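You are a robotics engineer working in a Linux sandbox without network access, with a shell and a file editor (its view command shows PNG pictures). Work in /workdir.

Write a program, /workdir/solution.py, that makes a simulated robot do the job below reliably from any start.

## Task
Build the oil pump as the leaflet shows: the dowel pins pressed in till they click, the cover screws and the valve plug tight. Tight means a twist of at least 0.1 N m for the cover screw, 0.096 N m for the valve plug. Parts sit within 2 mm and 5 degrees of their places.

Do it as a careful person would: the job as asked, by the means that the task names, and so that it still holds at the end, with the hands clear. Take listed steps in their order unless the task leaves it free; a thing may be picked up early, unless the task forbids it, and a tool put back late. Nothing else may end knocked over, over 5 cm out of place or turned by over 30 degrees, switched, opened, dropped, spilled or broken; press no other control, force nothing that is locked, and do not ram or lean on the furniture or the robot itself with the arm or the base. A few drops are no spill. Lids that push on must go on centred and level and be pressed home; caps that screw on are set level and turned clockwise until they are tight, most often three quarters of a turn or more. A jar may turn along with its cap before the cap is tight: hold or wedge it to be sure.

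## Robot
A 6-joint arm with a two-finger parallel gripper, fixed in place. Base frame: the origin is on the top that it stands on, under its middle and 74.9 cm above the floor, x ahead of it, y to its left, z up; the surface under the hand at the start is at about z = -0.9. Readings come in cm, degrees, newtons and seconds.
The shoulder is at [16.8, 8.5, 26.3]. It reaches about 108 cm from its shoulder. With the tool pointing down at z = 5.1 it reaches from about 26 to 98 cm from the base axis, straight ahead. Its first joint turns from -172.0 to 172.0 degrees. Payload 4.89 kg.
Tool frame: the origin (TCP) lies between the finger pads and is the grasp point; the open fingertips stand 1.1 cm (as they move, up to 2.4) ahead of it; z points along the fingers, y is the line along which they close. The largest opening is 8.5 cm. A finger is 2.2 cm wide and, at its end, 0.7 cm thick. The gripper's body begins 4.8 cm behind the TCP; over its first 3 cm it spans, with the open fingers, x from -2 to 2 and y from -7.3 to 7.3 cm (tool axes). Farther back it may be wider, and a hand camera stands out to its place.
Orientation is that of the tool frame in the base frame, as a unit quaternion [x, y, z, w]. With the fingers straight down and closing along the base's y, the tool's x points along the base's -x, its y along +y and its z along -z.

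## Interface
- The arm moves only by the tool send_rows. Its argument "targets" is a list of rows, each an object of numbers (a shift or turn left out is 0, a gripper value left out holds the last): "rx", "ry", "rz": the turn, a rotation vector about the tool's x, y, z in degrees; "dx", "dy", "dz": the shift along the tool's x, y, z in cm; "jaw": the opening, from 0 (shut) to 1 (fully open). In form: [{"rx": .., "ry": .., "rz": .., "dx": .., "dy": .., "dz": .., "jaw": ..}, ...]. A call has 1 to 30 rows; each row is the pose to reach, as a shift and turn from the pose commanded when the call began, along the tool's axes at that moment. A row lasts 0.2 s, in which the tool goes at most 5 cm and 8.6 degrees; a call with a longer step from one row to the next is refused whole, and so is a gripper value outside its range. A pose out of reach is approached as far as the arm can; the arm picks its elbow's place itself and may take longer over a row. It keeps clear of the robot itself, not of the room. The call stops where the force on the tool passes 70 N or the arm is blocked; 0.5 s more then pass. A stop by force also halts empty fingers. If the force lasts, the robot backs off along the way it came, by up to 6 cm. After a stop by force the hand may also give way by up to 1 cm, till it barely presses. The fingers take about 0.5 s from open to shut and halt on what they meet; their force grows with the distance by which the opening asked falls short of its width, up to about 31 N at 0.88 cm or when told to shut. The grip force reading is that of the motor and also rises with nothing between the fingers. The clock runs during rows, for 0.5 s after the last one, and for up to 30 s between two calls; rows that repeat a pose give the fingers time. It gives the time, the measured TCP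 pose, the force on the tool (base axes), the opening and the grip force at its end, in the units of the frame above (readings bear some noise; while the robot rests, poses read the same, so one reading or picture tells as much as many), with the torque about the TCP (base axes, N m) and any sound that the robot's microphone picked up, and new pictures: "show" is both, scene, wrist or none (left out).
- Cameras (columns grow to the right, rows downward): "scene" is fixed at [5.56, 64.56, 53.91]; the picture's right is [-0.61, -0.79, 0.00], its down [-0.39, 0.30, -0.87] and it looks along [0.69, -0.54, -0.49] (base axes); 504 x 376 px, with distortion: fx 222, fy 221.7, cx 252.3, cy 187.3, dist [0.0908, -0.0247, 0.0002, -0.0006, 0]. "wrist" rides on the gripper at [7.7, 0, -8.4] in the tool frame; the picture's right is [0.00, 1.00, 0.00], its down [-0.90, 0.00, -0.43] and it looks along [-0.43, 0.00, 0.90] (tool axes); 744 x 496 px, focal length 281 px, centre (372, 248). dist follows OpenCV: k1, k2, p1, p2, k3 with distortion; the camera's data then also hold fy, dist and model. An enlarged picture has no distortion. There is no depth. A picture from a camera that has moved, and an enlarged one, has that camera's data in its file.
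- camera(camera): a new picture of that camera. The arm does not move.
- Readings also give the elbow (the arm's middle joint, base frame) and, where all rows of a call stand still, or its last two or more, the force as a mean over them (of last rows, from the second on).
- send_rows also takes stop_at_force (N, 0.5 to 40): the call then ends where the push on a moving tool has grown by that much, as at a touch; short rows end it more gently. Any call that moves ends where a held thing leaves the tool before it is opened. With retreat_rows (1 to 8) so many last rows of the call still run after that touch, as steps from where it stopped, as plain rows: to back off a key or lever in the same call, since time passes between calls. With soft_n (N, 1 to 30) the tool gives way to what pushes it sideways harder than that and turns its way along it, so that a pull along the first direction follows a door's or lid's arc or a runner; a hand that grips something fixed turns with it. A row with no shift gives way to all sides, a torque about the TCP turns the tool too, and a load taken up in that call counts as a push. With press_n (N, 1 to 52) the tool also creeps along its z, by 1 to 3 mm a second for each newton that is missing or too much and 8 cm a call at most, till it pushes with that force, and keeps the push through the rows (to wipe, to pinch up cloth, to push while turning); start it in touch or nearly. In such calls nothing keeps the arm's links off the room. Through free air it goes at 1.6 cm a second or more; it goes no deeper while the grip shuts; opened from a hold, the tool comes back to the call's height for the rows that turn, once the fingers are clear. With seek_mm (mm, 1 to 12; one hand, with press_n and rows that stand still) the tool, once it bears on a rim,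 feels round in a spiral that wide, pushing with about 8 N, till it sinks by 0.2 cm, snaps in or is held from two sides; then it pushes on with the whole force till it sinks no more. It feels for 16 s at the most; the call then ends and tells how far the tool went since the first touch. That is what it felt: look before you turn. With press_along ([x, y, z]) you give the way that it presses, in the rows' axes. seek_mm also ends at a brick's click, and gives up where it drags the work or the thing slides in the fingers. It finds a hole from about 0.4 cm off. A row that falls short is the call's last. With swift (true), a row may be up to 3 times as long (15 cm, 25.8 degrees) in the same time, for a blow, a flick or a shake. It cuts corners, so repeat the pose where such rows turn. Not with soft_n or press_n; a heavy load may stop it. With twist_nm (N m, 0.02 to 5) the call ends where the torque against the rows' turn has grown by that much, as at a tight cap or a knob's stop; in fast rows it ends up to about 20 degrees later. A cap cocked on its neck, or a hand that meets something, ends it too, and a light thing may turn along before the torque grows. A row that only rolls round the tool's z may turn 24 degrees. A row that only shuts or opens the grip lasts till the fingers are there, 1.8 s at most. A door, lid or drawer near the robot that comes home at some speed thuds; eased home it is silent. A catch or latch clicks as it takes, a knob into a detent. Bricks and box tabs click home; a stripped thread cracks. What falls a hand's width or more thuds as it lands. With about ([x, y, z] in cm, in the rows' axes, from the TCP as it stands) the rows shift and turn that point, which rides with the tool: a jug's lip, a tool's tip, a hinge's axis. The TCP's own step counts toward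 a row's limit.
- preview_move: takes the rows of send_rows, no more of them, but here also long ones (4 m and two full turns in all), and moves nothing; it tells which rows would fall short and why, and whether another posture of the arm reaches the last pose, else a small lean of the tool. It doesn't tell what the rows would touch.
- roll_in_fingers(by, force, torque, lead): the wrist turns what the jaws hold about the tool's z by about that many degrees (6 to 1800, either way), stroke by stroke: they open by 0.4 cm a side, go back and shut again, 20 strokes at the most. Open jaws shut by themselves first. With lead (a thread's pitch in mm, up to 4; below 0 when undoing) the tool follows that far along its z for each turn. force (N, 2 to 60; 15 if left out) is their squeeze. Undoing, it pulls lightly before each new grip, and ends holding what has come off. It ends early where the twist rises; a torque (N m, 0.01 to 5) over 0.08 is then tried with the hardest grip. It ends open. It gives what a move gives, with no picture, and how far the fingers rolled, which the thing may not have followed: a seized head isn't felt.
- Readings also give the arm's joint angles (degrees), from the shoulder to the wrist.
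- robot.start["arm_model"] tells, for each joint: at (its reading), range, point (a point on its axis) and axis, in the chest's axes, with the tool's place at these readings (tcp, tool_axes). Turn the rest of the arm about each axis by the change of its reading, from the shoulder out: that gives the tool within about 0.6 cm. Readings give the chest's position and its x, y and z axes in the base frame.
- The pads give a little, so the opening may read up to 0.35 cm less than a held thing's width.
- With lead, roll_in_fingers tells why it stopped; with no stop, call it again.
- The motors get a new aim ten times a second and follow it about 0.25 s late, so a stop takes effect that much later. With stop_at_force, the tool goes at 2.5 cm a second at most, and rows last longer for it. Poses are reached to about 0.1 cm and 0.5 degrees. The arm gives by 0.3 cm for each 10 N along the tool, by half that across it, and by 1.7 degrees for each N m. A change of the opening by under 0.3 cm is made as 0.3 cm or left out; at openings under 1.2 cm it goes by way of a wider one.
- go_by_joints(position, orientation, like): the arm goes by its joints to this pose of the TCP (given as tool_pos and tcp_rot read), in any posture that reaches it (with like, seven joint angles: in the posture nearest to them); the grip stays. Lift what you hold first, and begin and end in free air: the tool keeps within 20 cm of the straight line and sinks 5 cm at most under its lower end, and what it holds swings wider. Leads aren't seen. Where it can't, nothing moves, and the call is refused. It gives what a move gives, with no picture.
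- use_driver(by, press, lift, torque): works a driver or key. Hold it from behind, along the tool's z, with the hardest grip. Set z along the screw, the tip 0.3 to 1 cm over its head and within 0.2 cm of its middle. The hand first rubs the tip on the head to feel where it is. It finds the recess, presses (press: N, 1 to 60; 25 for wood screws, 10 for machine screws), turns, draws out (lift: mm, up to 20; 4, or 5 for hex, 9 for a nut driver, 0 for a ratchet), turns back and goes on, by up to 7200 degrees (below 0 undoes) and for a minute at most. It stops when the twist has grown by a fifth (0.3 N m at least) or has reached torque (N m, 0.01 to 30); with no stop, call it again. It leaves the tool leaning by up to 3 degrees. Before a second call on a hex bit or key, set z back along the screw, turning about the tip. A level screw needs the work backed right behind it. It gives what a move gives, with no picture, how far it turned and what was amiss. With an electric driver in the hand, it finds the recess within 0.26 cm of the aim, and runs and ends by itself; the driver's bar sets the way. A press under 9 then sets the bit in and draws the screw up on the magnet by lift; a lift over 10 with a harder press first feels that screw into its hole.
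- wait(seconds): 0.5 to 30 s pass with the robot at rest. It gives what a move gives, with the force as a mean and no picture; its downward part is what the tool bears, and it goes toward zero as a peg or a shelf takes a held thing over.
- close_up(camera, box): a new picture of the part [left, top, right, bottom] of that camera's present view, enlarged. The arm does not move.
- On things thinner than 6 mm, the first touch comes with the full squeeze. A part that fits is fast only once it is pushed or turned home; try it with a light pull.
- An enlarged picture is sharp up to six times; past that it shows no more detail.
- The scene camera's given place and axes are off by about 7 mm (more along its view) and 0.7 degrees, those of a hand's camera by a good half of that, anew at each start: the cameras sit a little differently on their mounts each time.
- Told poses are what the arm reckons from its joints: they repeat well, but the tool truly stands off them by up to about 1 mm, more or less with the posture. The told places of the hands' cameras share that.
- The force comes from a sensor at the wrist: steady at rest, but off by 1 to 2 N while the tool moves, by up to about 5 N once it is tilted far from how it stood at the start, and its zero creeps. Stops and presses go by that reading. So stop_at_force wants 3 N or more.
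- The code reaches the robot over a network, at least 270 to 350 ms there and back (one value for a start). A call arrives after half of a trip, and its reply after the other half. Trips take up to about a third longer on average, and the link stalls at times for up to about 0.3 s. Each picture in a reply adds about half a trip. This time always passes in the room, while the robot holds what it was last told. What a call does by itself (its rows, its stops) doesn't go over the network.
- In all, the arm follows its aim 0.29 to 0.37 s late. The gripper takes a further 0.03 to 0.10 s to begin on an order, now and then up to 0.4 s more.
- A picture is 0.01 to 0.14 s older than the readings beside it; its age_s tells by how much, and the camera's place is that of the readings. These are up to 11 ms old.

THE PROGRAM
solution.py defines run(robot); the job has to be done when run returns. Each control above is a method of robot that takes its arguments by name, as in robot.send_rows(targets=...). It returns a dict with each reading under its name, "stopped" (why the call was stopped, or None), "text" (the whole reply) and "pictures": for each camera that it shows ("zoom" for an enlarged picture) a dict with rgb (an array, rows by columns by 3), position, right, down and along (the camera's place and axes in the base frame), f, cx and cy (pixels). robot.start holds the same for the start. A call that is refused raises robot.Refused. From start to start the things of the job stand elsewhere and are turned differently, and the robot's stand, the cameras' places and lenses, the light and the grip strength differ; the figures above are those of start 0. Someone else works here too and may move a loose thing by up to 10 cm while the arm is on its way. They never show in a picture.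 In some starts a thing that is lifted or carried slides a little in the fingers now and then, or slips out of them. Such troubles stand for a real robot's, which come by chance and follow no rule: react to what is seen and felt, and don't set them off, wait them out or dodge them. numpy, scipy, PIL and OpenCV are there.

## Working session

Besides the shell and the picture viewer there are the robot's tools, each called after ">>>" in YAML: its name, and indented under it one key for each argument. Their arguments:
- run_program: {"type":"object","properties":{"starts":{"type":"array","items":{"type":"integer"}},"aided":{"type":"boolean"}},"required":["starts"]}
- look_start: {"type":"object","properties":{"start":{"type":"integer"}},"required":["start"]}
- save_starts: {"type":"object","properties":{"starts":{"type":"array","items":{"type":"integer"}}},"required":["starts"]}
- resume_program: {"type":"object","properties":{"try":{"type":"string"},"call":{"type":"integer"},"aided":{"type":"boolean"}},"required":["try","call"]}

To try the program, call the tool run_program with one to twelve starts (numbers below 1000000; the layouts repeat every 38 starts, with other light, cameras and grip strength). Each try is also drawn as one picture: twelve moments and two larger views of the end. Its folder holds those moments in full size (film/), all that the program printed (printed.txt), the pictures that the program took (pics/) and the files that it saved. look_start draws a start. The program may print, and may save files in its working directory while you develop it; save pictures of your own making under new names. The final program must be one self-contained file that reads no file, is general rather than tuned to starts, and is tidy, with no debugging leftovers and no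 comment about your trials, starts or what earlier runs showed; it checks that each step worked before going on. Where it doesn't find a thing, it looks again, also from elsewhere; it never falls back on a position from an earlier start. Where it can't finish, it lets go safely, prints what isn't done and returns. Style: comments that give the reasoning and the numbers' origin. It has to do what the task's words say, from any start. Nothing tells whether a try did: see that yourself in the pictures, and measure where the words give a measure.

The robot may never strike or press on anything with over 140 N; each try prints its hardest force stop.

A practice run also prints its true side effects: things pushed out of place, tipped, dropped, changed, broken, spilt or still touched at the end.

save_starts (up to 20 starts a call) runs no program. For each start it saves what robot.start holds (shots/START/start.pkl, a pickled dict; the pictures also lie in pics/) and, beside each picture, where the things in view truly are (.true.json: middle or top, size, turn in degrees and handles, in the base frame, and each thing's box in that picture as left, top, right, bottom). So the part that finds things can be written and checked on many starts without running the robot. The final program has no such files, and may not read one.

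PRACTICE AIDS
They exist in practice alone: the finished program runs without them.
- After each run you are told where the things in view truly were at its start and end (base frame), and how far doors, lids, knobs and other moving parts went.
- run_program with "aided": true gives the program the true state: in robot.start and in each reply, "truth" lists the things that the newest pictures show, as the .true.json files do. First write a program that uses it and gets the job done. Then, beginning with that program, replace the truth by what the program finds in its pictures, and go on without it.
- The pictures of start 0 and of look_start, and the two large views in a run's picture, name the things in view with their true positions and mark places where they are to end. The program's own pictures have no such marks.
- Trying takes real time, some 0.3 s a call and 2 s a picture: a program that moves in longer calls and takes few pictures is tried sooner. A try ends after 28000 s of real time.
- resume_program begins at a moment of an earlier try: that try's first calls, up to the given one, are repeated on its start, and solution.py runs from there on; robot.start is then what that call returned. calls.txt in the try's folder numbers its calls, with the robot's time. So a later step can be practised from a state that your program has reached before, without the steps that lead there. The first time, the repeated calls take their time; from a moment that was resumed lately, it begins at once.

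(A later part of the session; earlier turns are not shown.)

```bash
cd /workdir; ls; wc -l src/*.py; cat src/00_head.py src/10_arm.py
```

```text
dev
dump.py
exp
log.txt
mk.sh
mont.py
pics
runs
shots
showk.py
showp.py
solution.py
src
src_v1
src_v2
start0
   141 src/00_head.py
   300 src/10_arm.py
   141 src/20_shapes.py
   255 src/30_vision.py
   259 src/40_things.py
   154 src/50_scout.py
   175 src/52_match.py
   265 src/55_survey.py
   219 src/60_grasp.py
   221 src/70_handle.py
   261 src/80_build.py
  2391 total
"""Builds the oil pump in the leaflet's order: outer rotor, inner rotor, two dowel pins, cover,
three cover screws, relief plunger, relief spring, valve plug.

Only the hand camera is used, since the room's camera may stand metres away. Its mount is
calibrated on the pump body. Every thing is found by fitting an edge model to several pictures,
and every grasp and path is checked against what was found. Lengths are in cm, angles in degrees,
forces in N. The sizes of the parts and of the hand were measured in enlarged pictures.
"""
import functools
import itertools
from contextlib import suppress
from dataclasses import dataclass, replace

import cv2
import numpy as np
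from numpy.lib.stride_tricks import sliding_window_view
from scipy import ndimage
from scipy.optimize import least_squares
from scipy.spatial import ConvexHull
from scipy.spatial.transform import Rotation


class Setback(Exception):
    """A step did not work out; whoever catches this looks again and tries anew."""


class NoWay(Setback):
    """The arm cannot get to a pose; it has not moved."""


class Lost(Exception):
    """The job cannot be finished."""


# ------------------------------------------------------------------------------------------------
# Geometry. A pose is a 4 x 4 matrix in the base frame.
# ------------------------------------------------------------------------------------------------

X, Y, UP = np.eye(3)


def length(v):
    return np.linalg.norm(v, axis=-1)


def dot(a, b):
    return (a * b).sum(-1)


def unit(v):
    v = np.asarray(v, float)
    return v / np.maximum(length(v), 1e-12)[..., None]


def polar(radius, angle, z=0.0):
    return np.array([radius * np.cos(np.radians(angle)), radius * np.sin(np.radians(angle)), z])


def heading(v):
    return float(np.degrees(np.arctan2(v[1], v[0])))


def angle_between(a, b):
    return float(np.degrees(np.arccos(np.clip(unit(a) @ unit(b), -1, 1))))


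def wrap(angle, period=360.0):
    return (angle + period / 2) % period - period / 2


def frame(position=(0, 0, 0), rotation=None):
    pose = np.eye(4)
    pose[:3, 3] = position
    if rotation is not None:
        pose[:3, :3] = rotation
    return pose


def shift(x=0.0, y=0.0, z=0.0):
    return frame((x, y, z))


def turn(axis, angle=1.0):
    return frame(rotation=cv2.Rodrigues(np.radians(np.asarray(axis, float) * angle))[0])


def turn_vector(pose):
    return np.degrees(Rotation.from_matrix(pose[:3, :3]).as_rotvec())


def inverse(pose):
    return frame(-pose[:3, :3].T @ pose[:3, 3], pose[:3, :3].T)


def place_of(pose):
    return pose[..., :3, 3]


def axis_of(pose):
    return pose[..., :3, 2]


def carried(pose, points):
    """The points of a frame in the frame above it; several poses give several sets of points."""
    origin = place_of(pose) if pose.ndim == 2 else place_of(pose)[:, None]
    return np.asarray(points, float) @ np.swapaxes(pose[..., :3, :3], -1, -2) + origin


def apart(a, b):
    return length(place_of(a) - place_of(b))


def turned_by(a, b):
    return length(turn_vector(inverse(a) @ b))


def moved(pose, by):
    return frame(by) @ pose


def level(position, yaw):
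    return frame(position) @ turn(UP, yaw)


def hand_down(position, yaw, tilt=0.0):
    """The fingers point down with the camera's side toward yaw; a positive tilt raises that side."""
    return level(position, yaw) @ turn(X, 180) @ turn(Y, tilt)


def blend(a, b, share):
    """The pose that lies this share of the straight way from a to b."""
    rotation = a @ turn(turn_vector(inverse(a) @ b), share)
    return frame(place_of(a) + share * (place_of(b) - place_of(a)), rotation[:3, :3])


def straight(a, b, step=4.0, step_angle=7.0):
    """Poses from a to b, without a; the default steps keep under a row's 5 cm and 8.6 degrees."""
    count = int(np.ceil(max(1, apart(a, b) / step, turned_by(a, b) / step_angle)))
    return [blend(a, b, (i + 1) / count) for i in range(count)]


# ------------------------------------------------------------------------------------------------
# The arm and the hand
# ------------------------------------------------------------------------------------------------

# The lengths are those of robot.start["arm_model"]. The ranges keep a few degrees inside the true
# ones, off the wrist's singular postures, and under the 159 degrees at which the elbow is halted.
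SHOULDER = np.array([6.0, 0.0, 26.3])
UPPER_ARM, FOREARM, SIDE_STEP, WRIST_LINK, HAND_LENGTH = 42.5, 39.22, 13.4, 10.0, 24.21
JOINT_RANGES = np.array([(-165, 165), (-90, 107), (10, 157.5), (-60, 268), (20, 160), (-171, 171)])
CAMERA = frame((7.725, -0.036, -8.472), np.c_[Y, (-0.90274, 0, -0.43019), (-0.43019, 0, 0.90274)])
FULL_OPENING = 8.5
PAD_WIDTH, PAD_LENGTH = 2.2, 3.75


def joints_for(poses, ranges=JOINT_RANGES):
    """The joint angles for tool poses, in the posture of the start; NaN where out of reach."""
    axis = axis_of(poses)
    wrist = place_of(poses) - HAND_LENGTH * axis - SHOULDER
    with np.errstate(invalid="ignore"):
        pan = np.arctan2(wrist @ Y, wrist @ X) - np.arcsin(SIDE_STEP / length(wrist[..., :2]))
        ahead = np.stack([np.cos(pan), np.sin(pan), 0 * pan], -1)
        pitch = np.arctan2(-dot(axis, ahead), -axis @ UP)
        link = ahead * np.cos(pitch)[..., None] - UP * np.sin(pitch)[..., None]
        out, up = dot(wrist - WRIST_LINK * link, ahead), (wrist - WRIST_LINK * link) @ UP
        elbow = np.arccos((out ** 2 + up ** 2 - UPPER_ARM ** 2 - FOREARM ** 2)
                          / (2 * UPPER_ARM * FOREARM))
        lean = np.arctan2(out, up) - np.arctan2(FOREARM * np.sin(elbow),
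                                                UPPER_ARM + FOREARM * np.cos(elbow))
        swivel = np.arccos(dot(axis, np.cross(UP, ahead)))
        roll = np.arctan2(dot(link, poses[..., :3, 1]), -dot(link, poses[..., :3, 0]))
        joints = np.degrees(np.stack([pan, lean, elbow, lean + elbow - pitch, swivel, roll], -1))
        within = ((joints >= ranges[:, 0]) & (joints <= ranges[:, 1])).all(-1)
    return np.where(within[..., None], joints, np.nan)


def pose_for(joints):
    pan, lean, elbow, wrist, swivel, roll = joints
    return (level(SHOULDER, pan) @ turn(Y, lean) @ shift(z=UPPER_ARM) @ turn(Y, elbow)
            @ shift(z=FOREARM) @ turn(Y, -wrist) @ shift(WRIST_LINK, SIDE_STEP)
            @ turn(X, 90 - swivel) @ turn(Y, 180) @ turn(UP, roll) @ shift(z=HAND_LENGTH))


def reachable(poses):
    return ~np.isnan(joints_for(poses)[..., 0])


def arm_points(joints):
    """Points on the undersides of balls, 6.8 cm in radius, that enclose the arm's links."""
    pan, lean, elbow, wrist = np.radians(joints.T[:4, :, None])
    ahead = np.cos(pan) * X + np.sin(pan) * Y
    upper, fore, link = (size * (np.sin(angle) * ahead + np.cos(angle) * UP) for size, angle in (
        (UPPER_ARM, lean), (FOREARM, lean + elbow), (WRIST_LINK, lean + elbow - wrist + np.pi / 2)))
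    side = SIDE_STEP * np.cross(UP, ahead)
    centres = [start + share * way
               for start, way, count in ((side, upper, 7), (upper, fore, 7),
                                         (upper + fore, side, 3), (upper + fore + side, link, 3))
               for share in np.linspace(0, 1, count)]
    ball = [polar(6.8 * np.cos(dip), angle, -6.8 * np.sin(dip))
            for dip, step in ((0, 30), (0.5, 30), (1, 45), (np.pi / 2, 360))
            for angle in range(0, 360, step)]
    return (SHOULDER + np.stack(centres, 1)[:, :, None] + ball).reshape(len(joints), -1, 3)


def fingertip(opening):
    """How far the fingertips stand ahead of the TCP: they swing on links 5.715 cm long."""
    return np.sqrt(5.715 ** 2 - (opening / 2 - 0.52) ** 2) - 3.26


def fingertips(opening):
    """Points along the front edges of the two pads."""
    return np.array(list(itertools.product(np.linspace(-0.5, 0.5, 19) * PAD_WIDTH,
                                           (-opening / 2, opening / 2), [fingertip(opening)])))


def hand_parts(opening):
    """The hand as convex prisms along the tool's x: (outline in y and z, from x, to x). The pads
    are exact; what lies behind them is drawn ever more amply."""
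    tip = np.array([opening / 2, fingertip(opening)])
    bend = (3.06, -8.38) + polar(3.21, 29.5 - np.degrees(np.arcsin((tip[0] - 0.52) / 5.715)))[:2]
    pad = tip + [(0, 0), (0.7, 0), (0.7, -PAD_LENGTH), (0, -PAD_LENGTH)]
    bracket = tip + [(0.7, -0.6), (1.15, -0.6), (1.35, -0.9), (1.35, -4), (0.7, -4)]
    links = np.vstack([tip + [(0.1, -3.8), (1.4, -3.8), (3.05, -4.5)],
                       bend + [(0.8, 0.4), (0.8, -0.8)], [(3.7, -9.5), (0.6, -8.4)]])
    inner_link = np.array([(tip[0] - 0.3, -3.9), (tip[0] + 1.7, -3.9), (2.3, -8), (0.5, -8)])
    finger = (pad, PAD_WIDTH / 2), (bracket, 0.75), (links, 1.45), (inner_link, 2.1)
    palm = rectangle(8, 5, (0, -7.2)), -2.2, 2.2
    camera = rectangle(4.2, 5.6, (0, -10.2)), -6.2, 10.5
    body = rectangle(8.4, 12, (0, -14.5)), -4.2, 4.2
    return [(outline * (side, 1), -x, x) for outline, x in finger for side in (1, -1)] + [
        palm, camera, body]


def prism(outline, xs):
    return np.vstack([np.c_[np.full(len(outline), x), outline] for x in xs])


@functools.lru_cache(maxsize=None)
def hand_points(opening, coarse=False):
    """Points all over the hand, set more closely on the fingers; or its corners only."""
    points = [fingertips(opening)]
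    for outline, low, high in hand_parts(opening):
        if coarse:
            points.append(prism(outline, (low, high)))
            continue
        step = 0.55 if high < 1.2 else 0.8 if high < 2 else 1.7
        rim = np.vstack([np.linspace(a, b, int(length(b - a) / step) + 1, endpoint=False)
                         for a, b in zip(outline, np.roll(outline, 1, 0))])
        points.append(prism(rim, np.linspace(low, high, round((high - low) / step) + 1)))
        if step > 0.55:
            inner = [rim[::k] + share * (rim.mean(0) - rim[::k]) for k, share in ((2, 0.35), (4, 0.7))]
            points.append(prism(np.vstack(inner), (low, high)))
    return np.vstack(points)


class Arm:
    """Moves the arm by poses. Rows count from the pose last commanded, which is tracked as aim."""

    def __init__(self, robot):
        self.robot = robot
        self.sounds, self.told_to_shut = "", False
        self.note(robot.start)
        self.aim = self.pose

    def note(self, reply):
        self.reply = reply
        self.pose = frame(reply["tool_pos"], Rotation.from_quat(reply["tcp_rot"]).as_matrix())
        self.opening, self.twist = reply["opening"], reply["wrist_torque"][2]
        self.sounds += str(reply.get("heard") or "")

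    @property
    def squeezes(self):
        return self.told_to_shut and self.opening > 0.3

    def rows(self, poses):
        steps = [inverse(self.aim) @ pose for pose in poses]
        return [dict(zip(("dx", "dy", "dz", "rx", "ry", "rz"),
                         np.r_[place_of(step), turn_vector(step)].tolist())) for step in steps]

    def follow(self, poses, opening=None, **stops):
        """Goes through the poses; gives the reason if that ended early."""
        jaw = {}
        if opening is not None:
            jaw, self.told_to_shut = {"jaw": min(float(opening) / FULL_OPENING, 1)}, opening == 0
        for first in range(0, len(poses), 30):
            part = poses[first:first + 30]
            self.note(self.robot.send_rows(targets=[row | jaw for row in self.rows(part)], **stops))
            ended = "out of reach" if "out of reach" in self.reply["text"] else self.reply["stopped"]
            self.aim = self.pose if ended or "press_n" in stops else part[-1]
            if ended:
                return ended
        return None

    def glide(self, poses, opening=None):
        """Moves through free air. At rest there, the reading tells the commanded pose to within
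        the motors' steps of about 1 mm, so half of a small difference goes into aim."""
        ended = self.follow(poses + poses[-1:], opening)
        if ended:
            raise Setback(f"a move ended early: {ended}")
        self.aim = blend(self.aim, self.pose, 1.0 if apart(self.aim, self.pose) > 0.13 else 0.5)

    def go(self, pose, step=4.0):
        self.glide(straight(self.aim, pose, step))

    def lift(self, height):
        self.go(raised(self.aim, height), step=1.0)

    def feel(self, pose, force, step=0.15):
        """Creeps toward the pose; true if something touched on the way."""
        ended = self.follow(straight(self.aim, pose, step) + [pose], stop_at_force=force)
        if ended and "force" not in ended:
            raise Setback(f"a move ended early: {ended}")
        return bool(ended)

    def set_jaws(self, opening):
        self.follow([self.aim], opening)

    def roll(self, angle, opening=None, sink=0.0, step=20.0, **stops):
        """Sets the jaws, then turns about the fingers' axis while going so far along it."""
        if opening is not None:
            self.set_jaws(opening)
        shares = np.r_[np.linspace(0, 1, int(np.ceil(abs(angle) / step)) + 1)[1:], 1, 1]
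        return self.follow([self.aim @ level(share * sink * UP, share * angle) for share in shares],
                           **stops)

    def drive(self, angle, torque):
        """Works a held screwdriver, pressing as for machine screws; gives the turn and the stop."""
        self.note(self.robot.use_driver(by=angle, press=10, lift=4, torque=torque))
        self.aim = self.pose
        return self.reply.get("turned") or 0.0, self.reply["stopped"] or ""

    def ease_off(self):
        """Brings a joint that a stop or the screwdriver has left outside its range back into it."""
        joints = joints_for(self.aim, JOINT_RANGES + (-20, 20))
        if not reachable(self.aim) and np.isfinite(joints).all():
            self.go(pose_for(np.clip(joints, *(JOINT_RANGES + (0.5, -0.5)).T)))

    def would_reach(self, poses):
        """Asks the robot itself, which alone knows where the arm would meet its own body."""
        picks = np.unique(np.linspace(len(poses) - 1, 0, 30).astype(int))
        try:
            reply = self.robot.preview_move(targets=self.rows([poses[i] for i in picks]))
        except self.robot.Refused:
            return False
        return "would fall short" not in reply["text"]


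def raised(pose, height):
    """The pose lifted; at the rim of the arm's reach it is also drawn toward the middle of that."""
    offset = (place_of(pose) - SHOULDER) * (1, 1, 0)
    inward = unit(offset) * np.sign(55 - length(offset))
    tries = [moved(pose, height * (UP + slant * inward)) for slant in (0, 0.1, 0.2, 0.35, 0.6)]
    return tries[int(np.argmax(reachable(np.array(tries))))]


# ------------------------------------------------------------------------------------------------
# Keeping clear of things
# ------------------------------------------------------------------------------------------------

TRAVEL_ROOM, TRAVEL_HEIGHT = 2.0, 1.6  # left round and over every thing while the hand travels


class Terrain:
    """The height of whatever stands on the bench, on a grid of 1 mm, each solid widened by room."""

    CELLS = 1150  # to each side of the base: a little more than the arm reaches

    def __init__(self, floor, solids, room):
        self.grid = np.full((2 * self.CELLS,) * 2, floor, np.float32)
        for points in sorted(solids, key=lambda solid: solid[:, 2].max()):
            outline = cv2.convexHull(np.int32((points[:, :2] * 10 + self.CELLS) * 16))
            top = float(points[:, 2].max())
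            cv2.fillConvexPoly(self.grid, outline, top, shift=4)
            if room:
                cv2.polylines(self.grid, [outline], True, top, round(20 * room), shift=4)

    def height(self, points):
        cells = np.rint(points[..., :2] * 10).astype(np.int32) + self.CELLS
        cells = np.clip(cells, 0, 2 * self.CELLS - 1)
        return self.grid[cells[..., 1], cells[..., 0]]

    def gap(self, points):
        return (points[..., 2] - self.height(points)).min(-1)

    def clearance(self, poses, opening, load=(), coarse=False):
        """For each tool pose, how far the hand, its load and the arm stay above everything; minus
        infinity where the pose is out of reach. The coarse check is quick but may be too hopeful."""
        poses = np.reshape(poses, (-1, 4, 4))
        joints = joints_for(poses)
        within = np.flatnonzero(~np.isnan(joints[:, 0]))
        points = np.vstack([hand_points(round(opening, 1), coarse), *load])
        gaps = np.full(len(poses), -np.inf)
        for some in np.array_split(within, len(within) * len(points) // 50000 + 1):
            gaps[some] = self.gap(carried(poses[some], points))
            if len(some) and not coarse:
                gaps[some] = np.minimum(gaps[some], self.gap(arm_points(joints[some])))
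        return gaps


def sweep(start, goal):
    """Poses along the straight way in joint space, which keeps every joint in its range. Where
    that way sags, it is lifted."""
    first, last = joints_for(start), joints_for(goal)
    if np.isnan([first, last]).any():
        return None
    count = 1
    while True:
        shares = np.linspace(0, 1, count + 1)
        poses = np.array([pose_for(first + share * (last - first)) for share in shares])
        poses[:, 2, 3] = np.maximum(poses[:, 2, 3], np.interp(shares, (0, 1), poses[[0, -1], 2, 3]))
        excess = max(max(apart(a, b) / 4.2, turned_by(a, b) / 7.8) for a, b in zip(poses, poses[1:]))
        if excess <= 1:
            return list(poses[1:])
        count = int(np.ceil(count * excess))


def upright(pose):
    """A pose high up with the fingers straight down, but with the same pan and roll. Here the hand
    can roll without its camera meeting the arm."""
    pan, *_, roll = np.nan_to_num(joints_for(pose))
    return pose_for((pan, 10, 100, 110, 90, roll))


def route(start, goal, terrain, opening, load=()):
    """Straight up, across at the least height that clears everything, straight down.

    Nothing on the bench overhangs, so going up from a free pose and down to one is free too."""
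    points = np.vstack([hand_points(round(opening, 1)), *load])
    lows = [carried(pose, points)[:, 2].min() for pose in (start, goal)]
    for height in min(lows) + np.arange(0, 46, 2.5):
        up, over = (raised(pose, max(0, height - low)) for pose, low in zip((start, goal), lows))
        across = sweep(up, over)
        if across is None:
            continue
        between = [blend(a, b, 0.5) for a, b in zip([up] + across, across)]
        if terrain.clearance([up] + across + between, opening, load).min() > TRAVEL_HEIGHT - 0.2:
            return ((straight(start, up, 3) if height > lows[0] else []) + across
                    + (straight(over, goal, 3) if height > lows[1] else []))
    return None
```

```bash
cd /workdir; cat src/60_grasp.py
```

```text
# ------------------------------------------------------------------------------------------------
# Choosing grasps
# ------------------------------------------------------------------------------------------------

LEANS = (0, 15, 30, 38, 45, 52, 62, 75, 90, 115, 140, 160, 180)  # between fingers and a part's axis
FLOOR_GAP = 0.07     # least gap under the fingertips at a grasp
RELEASE_SLACK = 0.8  # by how much the jaws open to let go
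# Room left beside the fingers, by how much they open wider than the part, and the merit of that.
ROOMS = ((0.1, 0.55, 0.0), (0.25, 0.9, 1.2), (0.7, 1.5, 1.8))


@dataclass
class Seat:
    """Where a part is to be let go."""
    pose: np.ndarray
    entry: float      # so far above that pose, the part is just outside its hole
    shortfall: float  # so far above that pose, it is deep enough to be let go
    mark: tuple       # (shape, pose) of edges nearby, by which a picture corrects the arm's error
    force: float = 4.0     # with which it is pushed in at the most
    in_line: bool = False  # whether the fingers must be in line with the part, to turn it


@dataclass
class Hold:
    thing: Thing
    width: float
    inner: np.ndarray  # the thing's pose in the tool frame
    opening: float     # with which the fingers come down round it


def inside_pad(tool, points, width):
    """How far points lie inside the outline of the pads."""
    x, _, z = carried(inverse(tool), points).T
    depth = fingertip(width) - z
    return np.minimum.reduce([PAD_WIDTH / 2 - np.abs(x), depth, PAD_LENGTH - depth])


@functools.lru_cache(maxsize=None)
def ways_to_hold(kind, grip):
    """Tool poses that close along y on a grip that runs along z, and the merit of each.

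    A pad touches a round part along a line. The longer that line, the less the part can swivel;
    and the pads must miss whatever bulges beyond the grip's width."""
    line = np.outer(np.linspace(grip.low, grip.high, 40), UP)
    span = grip.high - grip.low
    profile = np.unique(np.c_[length(kind.shape.corners[:, :2]), kind.shape.corners[:, 2]].round(1), axis=0)
    bulges = [(share * np.sqrt(radius ** 2 - grip.width ** 2 / 4), 0, z) for radius, z in profile
              for share in np.linspace(-1, 1, 9) if radius > 0.6 * grip.width and not grip.by_ends]
    tools, merits = [], []
    for lean, side, beyond, z in itertools.product(LEANS, (1, -1), (0.29, 0.44, 0.7, PAD_WIDTH / 2),
                                                   np.arange(grip.low - 1, grip.high + 1, 0.12)):
        x = side * (PAD_WIDTH / 2 * abs(np.cos(np.radians(lean))) - beyond)
        tool = shift(x, 0, z) @ turn(Y, side * lean) @ turn(X, 180) @ shift(z=-fingertip(grip.width))
        touch = span * np.clip(inside_pad(tool, line, grip.width) / 0.2, 0, 1).mean()
        firmness = min(1, touch / min(span, 0.8))
        if firmness > 0.35 and not (bulges and inside_pad(tool, bulges, grip.width).max() > -0.15):
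            tools.append(tool)
            merits.append(2.5 * firmness + 0.5 * beyond - min(lean, 90) / 90)
    return np.array(tools), np.array(merits)


def grip_frames(kind, grip):
    """The frames in a part along whose y the jaws can close on the grip."""
    if grip.by_ends:
        return np.array([turn(UP, spin) @ turn(Y, 90) @ turn(UP, side)
                         for spin in range(0, 360, 90) for side in (90, 270)])
    spins = np.subtract(grip.flats, 90) if grip.flats else range(0, 360, 6 if kind.period else 12)
    return np.array([turn(UP, spin) for spin in spins])


def comfort(tools):
    """From 0 at a joint's limit to 1 at 20 degrees from every limit."""
    joints = joints_for(tools)[..., None]
    return np.nan_to_num(np.abs(joints - JOINT_RANGES).min((-1, -2)) / 20).clip(0, 1)


def ease_of_seating(tools, seat, terrain, width, coarse=False):
    """The merit of each tool pose at a seat: the fingers let the part go deep, the camera looks
    down on it, the joints have room. Minus infinity where it cannot be done."""
    shut = [fingertips(width)]
    short = -terrain.clearance(tools, width + RELEASE_SLACK, shut, coarse).reshape(tools.shape[:-2])
    possible = (short <= seat.shortfall) & reachable(moved(tools, (seat.entry + 1.5) * UP))
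    possible &= axis_of(tools)[..., 2] < -0.2
    merit = (0.6 * comfort(tools) - 2 * axis_of(tools)[..., 2] - 0.5 * axis_of(tools @ CAMERA)[..., 2]
             - 1.5 * (short + 0.1).clip(0, 9) / (seat.shortfall + 0.1))
    return np.where(possible, merit, -np.inf)


def alike(tools, tool):
    """Which tool poses are turned less than 20 degrees from this one."""
    return (tools[..., :3, :3] * tool[:3, :3]).sum((-1, -2)) > 1 + 2 * np.cos(np.radians(20))


class Planner:
    """Chooses how to take a thing, among all grips, leans and turns about its axis."""

    def __init__(self, rover, thing):
        self.arm, self.thing = rover.arm, thing
        self.terrains = [rover.bench.terrain(room, [thing]) for room, _, _ in ROOMS]
        self.bare = rover.bench.terrain(0, [thing])
        pose, corners = thing.pose, thing.corners()
        if not thing.kind.period:  # round: its frame is turned so that y is level
            pose = level(place_of(pose), heading(axis_of(pose))) @ turn(Y, angle_between(axis_of(pose), UP))
        # A thing rests on what is under it, so a small gap there is an error of measurement.
        gap = self.bare.gap(corners[corners[:, 2] < corners[:, 2].min() + 0.01])
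        self.error = UP * (gap if abs(gap) < 0.25 else 0)
        self.ends = [moved(pose, -self.error) @ turn(X, flip) for flip in (0, 180)[:1 + thing.kind.flips]]

    def can_reach(self, tool):
        way = sweep(self.arm.aim, tool)
        return way is not None and self.arm.would_reach(way)

    def room_at(self, tools, width, coarse=False):
        """For each tool pose the index of the widest of ROOMS that is free, or -1."""
        shut = [fingertips(width)]
        free = np.flatnonzero((axis_of(tools)[:, 2] < -0.45) & reachable(moved(tools, 3 * UP)))
        free = free[self.bare.gap(carried(tools[free], shut[0][[0, 1, -2, -1]])) > FLOOR_GAP]
        rooms = np.full(len(tools), -1)
        for terrain, (_, slack, _) in zip(self.terrains, ROOMS):
            free = free[terrain.clearance(tools[free], max(1.3, width + slack), shut, coarse) > FLOOR_GAP]
            rooms[free] += 1
        return rooms

    def best(self, grip, seat):
        """The (merit, tool pose, Hold) of the best grasp on a grip, which also serves at the seat if
        one is given."""
        kind = self.thing.kind
        holds, merits = ways_to_hold(kind, grip)
        if seat and seat.in_line:
            in_line = (axis_of(holds)[:, 2] < -0.999) & (np.abs(place_of(holds)[:, 0]) < 0.01)
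            holds, merits = holds[in_line], merits[in_line]
        in_part = grip_frames(kind, grip)[:, None] @ holds
        tools = np.array(self.ends)[:, None, None] @ in_part
        merits = merits + 0.6 * comfort(tools) - axis_of(tools)[..., 2]
        for tried in self.thing.tried:
            merits -= alike(tools, tried)
        bonus = np.array([merit for _, _, merit in ROOMS] + [-np.inf])
        rooms = self.room_at(tools.reshape(-1, 4, 4), grip.width, True).reshape(merits.shape)
        alternatives = round(360 / kind.period) if kind.period else len(in_part)
        ease = np.zeros((1,) + in_part.shape[:2])
        if seat:  # the part's symmetry lets it be seated in several turns
            seated = (seat.pose @ in_part).reshape(alternatives, -1, len(holds), 4, 4)
            ease = ease_of_seating(seated, seat, self.bare, grip.width, True)
        for _ in range(400):  # the likeliest is checked closely, till one keeps its promise
            total = merits + bonus[rooms] + np.tile(ease.max(0), (len(ease), 1))
            end, spin, way = choice = np.unravel_index(total.argmax(), total.shape)
            if np.isinf(total[choice]):
                break
            rooms[end, spin] = np.minimum(rooms[end, spin], self.room_at_some(
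                tools[end, spin], total[end, spin] > total[choice] - 0.5, grip.width))
            turns = np.s_[:, spin % ease.shape[1], way]
            if seat:
                ease[turns] = np.minimum(ease[turns], ease_of_seating(seated[turns], seat, self.bare, grip.width))
            if merits[choice] + bonus[rooms[choice]] + ease[turns].max() < total[choice] - 0.1:
                continue
            if not self.can_reach(tools[choice]):
                merits[alike(tools, tools[choice])] = -np.inf
            elif seat and not self.can_reach(seated[turns][ease[turns].argmax()]):
                ease[alike(seated, seated[turns][ease[turns].argmax()])] = -np.inf
            else:
                opening = max(1.3, grip.width + ROOMS[rooms[choice]][1])
                hold = Hold(self.thing, grip.width, inverse(in_part[spin, way]), opening)
                return total[choice], moved(tools[choice], self.error), hold
        return None

    def room_at_some(self, tools, which, width):
        rooms = np.full(len(tools), len(ROOMS))
        rooms[which] = self.room_at(tools[which], width)
        return rooms

    def for_seat(self, seat):
        """The (tool pose, Hold) of a grasp that serves at the seat, if there is one."""
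        grasps = (self.best(grip, seat) for grip in self.thing.kind.grips
                  if not grip.by_ends and (grip.flats or not seat.in_line))
        return next((grasp[1:] for grasp in grasps if grasp), None)

    def anyhow(self):
        grasps = filter(None, (self.best(grip, None) for grip in self.thing.kind.grips))
        return max(grasps, key=lambda grasp: grasp[0], default=())[1:]

    def stroke(self):
        """For a thing in a corner: the tool pose that sets the shut fingertips on it, and the shift
        by which they then sweep outward. They have no more friction on it than the ground has and
        cannot drag it, so a lying thing is rolled, and a standing one is tipped by its outer rim."""
        skin = np.vstack([np.vstack(np.linspace(*np.split(solid - self.error, 2), 8))
                          for solid in self.thing.solids()])
        middle, axis = skin.mean(0), axis_of(self.thing.pose)
        cells = np.moveaxis(np.mgrid[-100:101, -100:101, :1], 0, -1)[:, :, 0]
        heights = self.bare.height(middle + 0.1 * cells) - middle[2]
        rooms = sum(ndimage.distance_transform_edt(heights < z).clip(0, 30) for z in (0, 4))

        def room_after(by):
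            room = rooms[tuple(np.rint((skin + by - middle)[:, :2] * 10 + 100).astype(int).T)]
            return room.mean() + room.min()

        if abs(axis[2]) > 0.9:
            yaws, leans, overlaps = range(0, 360, 15), (7, 11), (-0.1,)
        else:
            yaws, leans, overlaps = heading(axis) + np.array([90, 270]), (0, 4, 8, 14), (0.25, 0.4, 0.7, 1.1)
        gains = {yaw: room_after(polar(1, yaw)) - room_after(0) for yaw in yaws}
        strokes = []
        for yaw, skew, side, lean, overlap, aside in itertools.product(
                [yaw for yaw in yaws if gains[yaw] > 0], (0, -15, 15), (1, -1), leans, overlaps,
                (0, -0.4, 0.4, -0.8, 0.8)):
            tool = hand_down(middle, yaw + skew + 180 * (side < 0), -side * lean)
            tool = tool @ shift(side * (PAD_WIDTH / 2 - overlap), aside)
            x, y, z = carried(inverse(tool), skin).T
            under = (np.abs(x) < PAD_WIDTH / 2) & (np.abs(y) < 0.5)
            if not under.any() or z[under].min() > z.min() + 0.2:
                continue
            tool = tool @ shift(z=z[under].min() - fingertip(0))
            path = np.array([moved(tool, polar(way, yaw)) for way in (0, 1.2, 2.5)])
            if self.terrains[0].clearance(path, 0).min() > 0.25:
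                merit = (1 - lean / 18) * (1 - abs(skew) / 50) * (1 - abs(aside) / 2) * (overlap + 0.3)
                strokes.append((gains[yaw] * merit * (1 + comfort(tool)), tool, polar(2.5, yaw)))
        strokes.sort(key=lambda stroke: -stroke[0])
        return next((stroke[1:] for stroke in strokes[:20] if self.can_reach(stroke[1])), None)
```

```bash
cd /workdir; cat src/70_handle.py
```

```text
# ------------------------------------------------------------------------------------------------
# Taking, carrying and inserting
# ------------------------------------------------------------------------------------------------

# Where a part lands on its hole's rim, it is tried so far (ahead, aside, turned) from there; first
# along the line of sight, in which a picture tells least.
SECOND_TRIES = ((0.13, 0, 1.5), (-0.13, 0, -1.5), (0, 0.13, -3), (0, -0.13, 3), (0.27, 0, 0), (-0.27, 0, 0))


class Handler:
    """Takes things, lays them down where they are easier to take, and puts them into holes."""

    def __init__(self, scout):
        self.scout, self.rover, self.bench, self.arm = scout, scout.rover, scout.bench, scout.rover.arm

    def take(self, kind, seat):
        """Ends holding a thing of the kind in a way that serves at the seat."""
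        near = None
        for _ in range(16):
            thing = self.scout.find(kind, near)
            near = place_of(thing.pose)
            if not self.scout.locate(thing):
                self.bench.forget(thing)
                continue
            planner = Planner(self.rover, thing)
            if grasp := planner.for_seat(seat):
                return self.grasp(*grasp)
            if grasp := kind is DRIVER and planner.for_seat(self.driver_seat()) or planner.anyhow():
                self.grasp(*grasp)
                self.put_down()
            elif stroke := planner.stroke():
                self.draw_out(thing, *stroke)
            else:
                raise Setback(f"the fingers find no room at the {kind.name}")
        raise Lost(f"the {kind.name} cannot be taken the right way round")

    def offset_of(self, shape, pose, view=None):
        """How far from its known place a shape shows, which is the arm's error in this posture;
        exactly zero if it does not show."""
        view = view or self.rover.close_view(place_of(pose), 3 * shape.size + 2)
        seen = refine(shape, [view], pose, SHIFT_FREEDOM, stiffness=ONE_VIEW)
        return place_of(seen - pose) if agreement(shape, [view], seen) > 0.3 else np.zeros(3)

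    def reach_round(self, thing, tool, opening):
        """Lowers the open fingers round a thing, and gives the tool pose as corrected by a last look
        from just above it. If that look fails again and again, something merely hides the thing."""
        thing.tried += (tool,)
        sunk = thing.corners()[:, 2].max() - carried(tool, fingertips(opening))[:, 2].min()
        self.rover.approach(moved(tool, (sunk + 0.7) * UP), opening)
        offset = self.offset_of(thing.shape, thing.pose)
        if not offset.any() and len(thing.tried) < 3:
            raise Setback(f"the {thing.kind.name} is no longer seen in its place")
        tool = moved(tool, offset)
        if self.arm.feel(tool, 5, step=0.3):
            if apart(self.arm.pose, tool) > 0.3:
                raise Setback(f"the fingers met something beside the {thing.kind.name}")
            self.arm.go(moved(tool, 0.1 * UP))
        return tool

    def grasp(self, tool, hold):
        arm, thing = self.arm, hold.thing
        tool = self.reach_round(thing, tool, hold.opening)
        arm.set_jaws(0)
        if abs(arm.opening - hold.width) > 0.3:
            arm.set_jaws(hold.opening)
            raise Setback(f"the jaws did not close on the {thing.kind.name}")
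        hold.inner = moved(hold.inner, place_of(inverse(arm.pose) @ tool) * (1, 0, 1))
        self.rover.hold, thing.sunk_to = hold, None
        arm.lift(1.5)
        self.check_hold()
        return thing

    def draw_out(self, thing, tool, way):
        """The arm's give makes about 4 N of going 0.2 cm too deep. The sweep is quick, so that a
        round thing rolls on by itself."""
        arm = self.arm
        self.rover.approach(moved(tool, 5 * UP))
        tool = moved(tool, self.offset_of(thing.shape, thing.pose))
        if arm.feel(moved(tool, 0.3 * UP), 5, step=0.5):
            raise Setback(f"the fingers met something beside the {thing.kind.name}")
        arm.follow(straight(arm.aim, moved(tool, -0.2 * UP), 0.15))
        arm.follow([moved(arm.aim, way)])
        thing.pose = moved(thing.pose, way / 3)
        arm.lift(3)

    def check_hold(self):
        if abs(self.arm.opening - self.rover.hold.width) > 0.3:
            raise Setback(f"the {self.rover.hold.thing.kind.name} has slipped")

    def look_in_hand(self):
        """Measures anew how the thing sits in the fingers; gives the picture of what lies beyond."""
        hold, kind = self.rover.hold, self.rover.hold.thing.kind
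        view = self.rover.close_view(place_of(self.arm.pose @ hold.inner), 3 * kind.shape.size + 6)
        merit, pose = in_fingers(kind, view, self.arm.pose, hold.inner)
        if merit < 0.8 * LIKELY:  # the fingers hide some of it
            raise Setback(f"the {kind.name} sits oddly in the fingers")
        hold.inner = inverse(self.arm.pose) @ pose
        self.rover.mask_load(view)
        return view

    def let_go(self):
        """Opens the jaws and lifts them clear."""
        hold, arm = self.rover.hold, self.arm
        if hold:
            hold.thing.pose, hold.thing.tried, self.rover.hold = arm.pose @ hold.inner, (), None
        if arm.squeezes:
            arm.set_jaws(max(1.3, arm.opening + RELEASE_SLACK))
        arm.lift(3)

    def free_spots(self):
        """Bare places on the bench among the parts and well within reach, the roomiest first."""
        xs, ys = np.meshgrid(np.arange(-40, 41), np.arange(-35, 36))
        points = carried(self.scout.work_area, np.dstack([xs, ys, 0 * xs]))
        room = ndimage.distance_transform_edt(self.rover.terrain(1.0).height(points) < self.bench.floor + 0.1)
        merit = np.minimum(room, 11) - 0.2 * np.abs(length((points - SHOULDER)[..., :2]) - 56)
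        return [points[spot] for spot in peaks(merit * (np.abs(xs) < 30) * (np.abs(ys) < 22), 9, 0)]

    def lay_down(self):
        """Puts the held thing on a free place: on end if it can stand, or else lying."""
        with suppress(Setback):
            self.look_in_hand()
        hold, kind = self.rover.hold, self.rover.hold.thing.kind
        attitudes = []
        for tilt in range(-62, 63):
            pose = hand_down((0, 0, 0), 0, tilt) @ hold.inner
            slant = angle_between(axis_of(pose), UP)
            cost = min(min(abs(slant - rest), abs(180 - slant - rest) if kind.flips else 180) + 8 * (rest > 0)
                       for rest in kind.tilts)
            attitudes.append((cost + 0.05 * abs(tilt), tilt, -carried(pose, kind.shape.corners)[:, 2].min()))
        terrain = self.rover.terrain(1.0)
        for (_, tilt, height), spot in itertools.product(sorted(attitudes), self.free_spots()[:3]):
            tools = np.array([hand_down(spot + height * UP, yaw, tilt) for yaw in range(0, 360, 15)])
            for tool in self.by_ease(tools[terrain.clearance(tools, hold.width + RELEASE_SLACK) > -0.15]):
                with suppress(NoWay):
                    self.rover.approach(moved(tool, 1.5 * UP))
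                    self.arm.feel(moved(tool, -0.5 * UP), 3, step=0.1)
                    return self.let_go()
        raise Setback(f"there is no place to lay the {kind.name} down")

    def by_ease(self, tools):
        """The tool poses, first those far from the joints' limits and near the present posture."""
        ways = np.nan_to_num(np.abs(joints_for(tools) - joints_for(self.arm.aim))).max(-1, initial=0)
        return tools[np.argsort(ways / 1000 - comfort(tools))]

    def driver_seat(self):
        stand = self.bench.pose_of(STAND)
        place = carried(stand, (0, 0, STAND_HEIGHT - STAND_DEPTH + DRIVER_TIP))
        return Seat(level(place, heading(self.bench.pose_of(DRIVER)[:3, 0])), STAND_DEPTH, 0.3,
                    (STAND.shape, stand), 6)

    def put_down(self):
        if self.rover.hold.thing.kind is not DRIVER:
            return self.lay_down()
        self.scout.follow_stand()
        self.insert(self.driver_seat())
        return self.let_go()

    def line_up(self, seat):
        """Brings the held thing over its seat; gives the tool pose that would seat it."""
        hold, terrain = self.rover.hold, self.rover.terrain(0)
        poses = np.array([seat.pose @ turn(UP, yaw) for yaw in np.arange(0, 360, hold.thing.kind.period or 12)])
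        lenient = replace(seat, shortfall=seat.shortfall + 0.1)  # a grasp never turns out quite as planned
        for _ in range(4):
            tools = poses @ inverse(hold.inner)
            merits = ease_of_seating(tools, lenient, terrain, hold.width) + 0.3 * alike(tools, self.arm.pose)
            for k in np.argsort(-merits)[:np.isfinite(merits).sum()]:
                with suppress(NoWay):
                    self.rover.approach(moved(tools[k], (seat.entry + 0.9) * UP))
                    break
            else:
                break
            self.check_hold()
            offset = self.offset_of(*seat.mark, self.look_in_hand())
            tool = moved(poses[k], offset) @ inverse(hold.inner)
            if apart(tool, tools[k]) < 0.4 and turned_by(tool, tools[k]) < 5:
                return tool
        raise Setback(f"the {hold.thing.kind.name} cannot be seated as it is held")

    def insert(self, seat):
        """Lowers the held thing into its seat and keeps hold of it."""
        arm, hold = self.arm, self.rover.hold
        for ahead, aside, yaw in (0, 0, 0), *SECOND_TRIES:
            tool = self.line_up(seat)
            way = unit(np.cross(tool[:3, 1], UP))
            tool = moved(tool, ahead * way + aside * np.cross(UP, way))
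            tool = tool @ hold.inner @ turn(UP, yaw) @ inverse(hold.inner)
            room = self.rover.terrain(0).clearance(tool, hold.width)[0]
            arm.go(moved(tool, (seat.entry + 0.3) * UP), step=0.5)
            touched = arm.feel(moved(tool, np.clip(-room, -0.15, seat.shortfall) * UP), seat.force, step=0.15)
            self.check_hold()
            if not touched or (place_of(arm.pose) - place_of(tool))[2] < seat.shortfall + 0.2:
                return
            arm.go(moved(tool, (seat.entry + 0.9) * UP), step=0.5)
        raise Setback(f"the {hold.thing.kind.name} does not go in")

    def press_on(self, thing, force):
        """Pushes straight down on a thing's highest point with the shut fingertips."""
        point = max(thing.corners(), key=lambda corner: corner[2])
        tools = np.array([hand_down(point + (fingertip(0) + 0.6) * UP, yaw) for yaw in range(0, 360, 15)])
        self.rover.approach(self.by_ease(tools)[0])
        self.arm.feel(moved(self.arm.aim, -3.5 * UP), force, step=0.12)
        self.arm.lift(3)

    def recover(self):
        """Frees the hand after a setback. A thing that has fallen is first looked for right below."""
        arm = self.arm
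        for put_down in self.put_down, self.put_down, self.lay_down, self.lay_down:
            if self.rover.hold and arm.squeezes:
                with suppress(Setback):
                    arm.lift(3)
                    put_down()
        if hold := self.rover.hold:
            if arm.squeezes:
                raise Lost(f"the {hold.thing.kind.name} cannot be laid down")
            hold.thing.pose = arm.pose @ hold.inner
            fall = max(self.rover.terrain(0).gap(hold.thing.corners()), 0)
            hold.thing.pose, self.rover.hold = moved(hold.thing.pose, -fall * UP), None
        with suppress(Setback):
            self.let_go()
```

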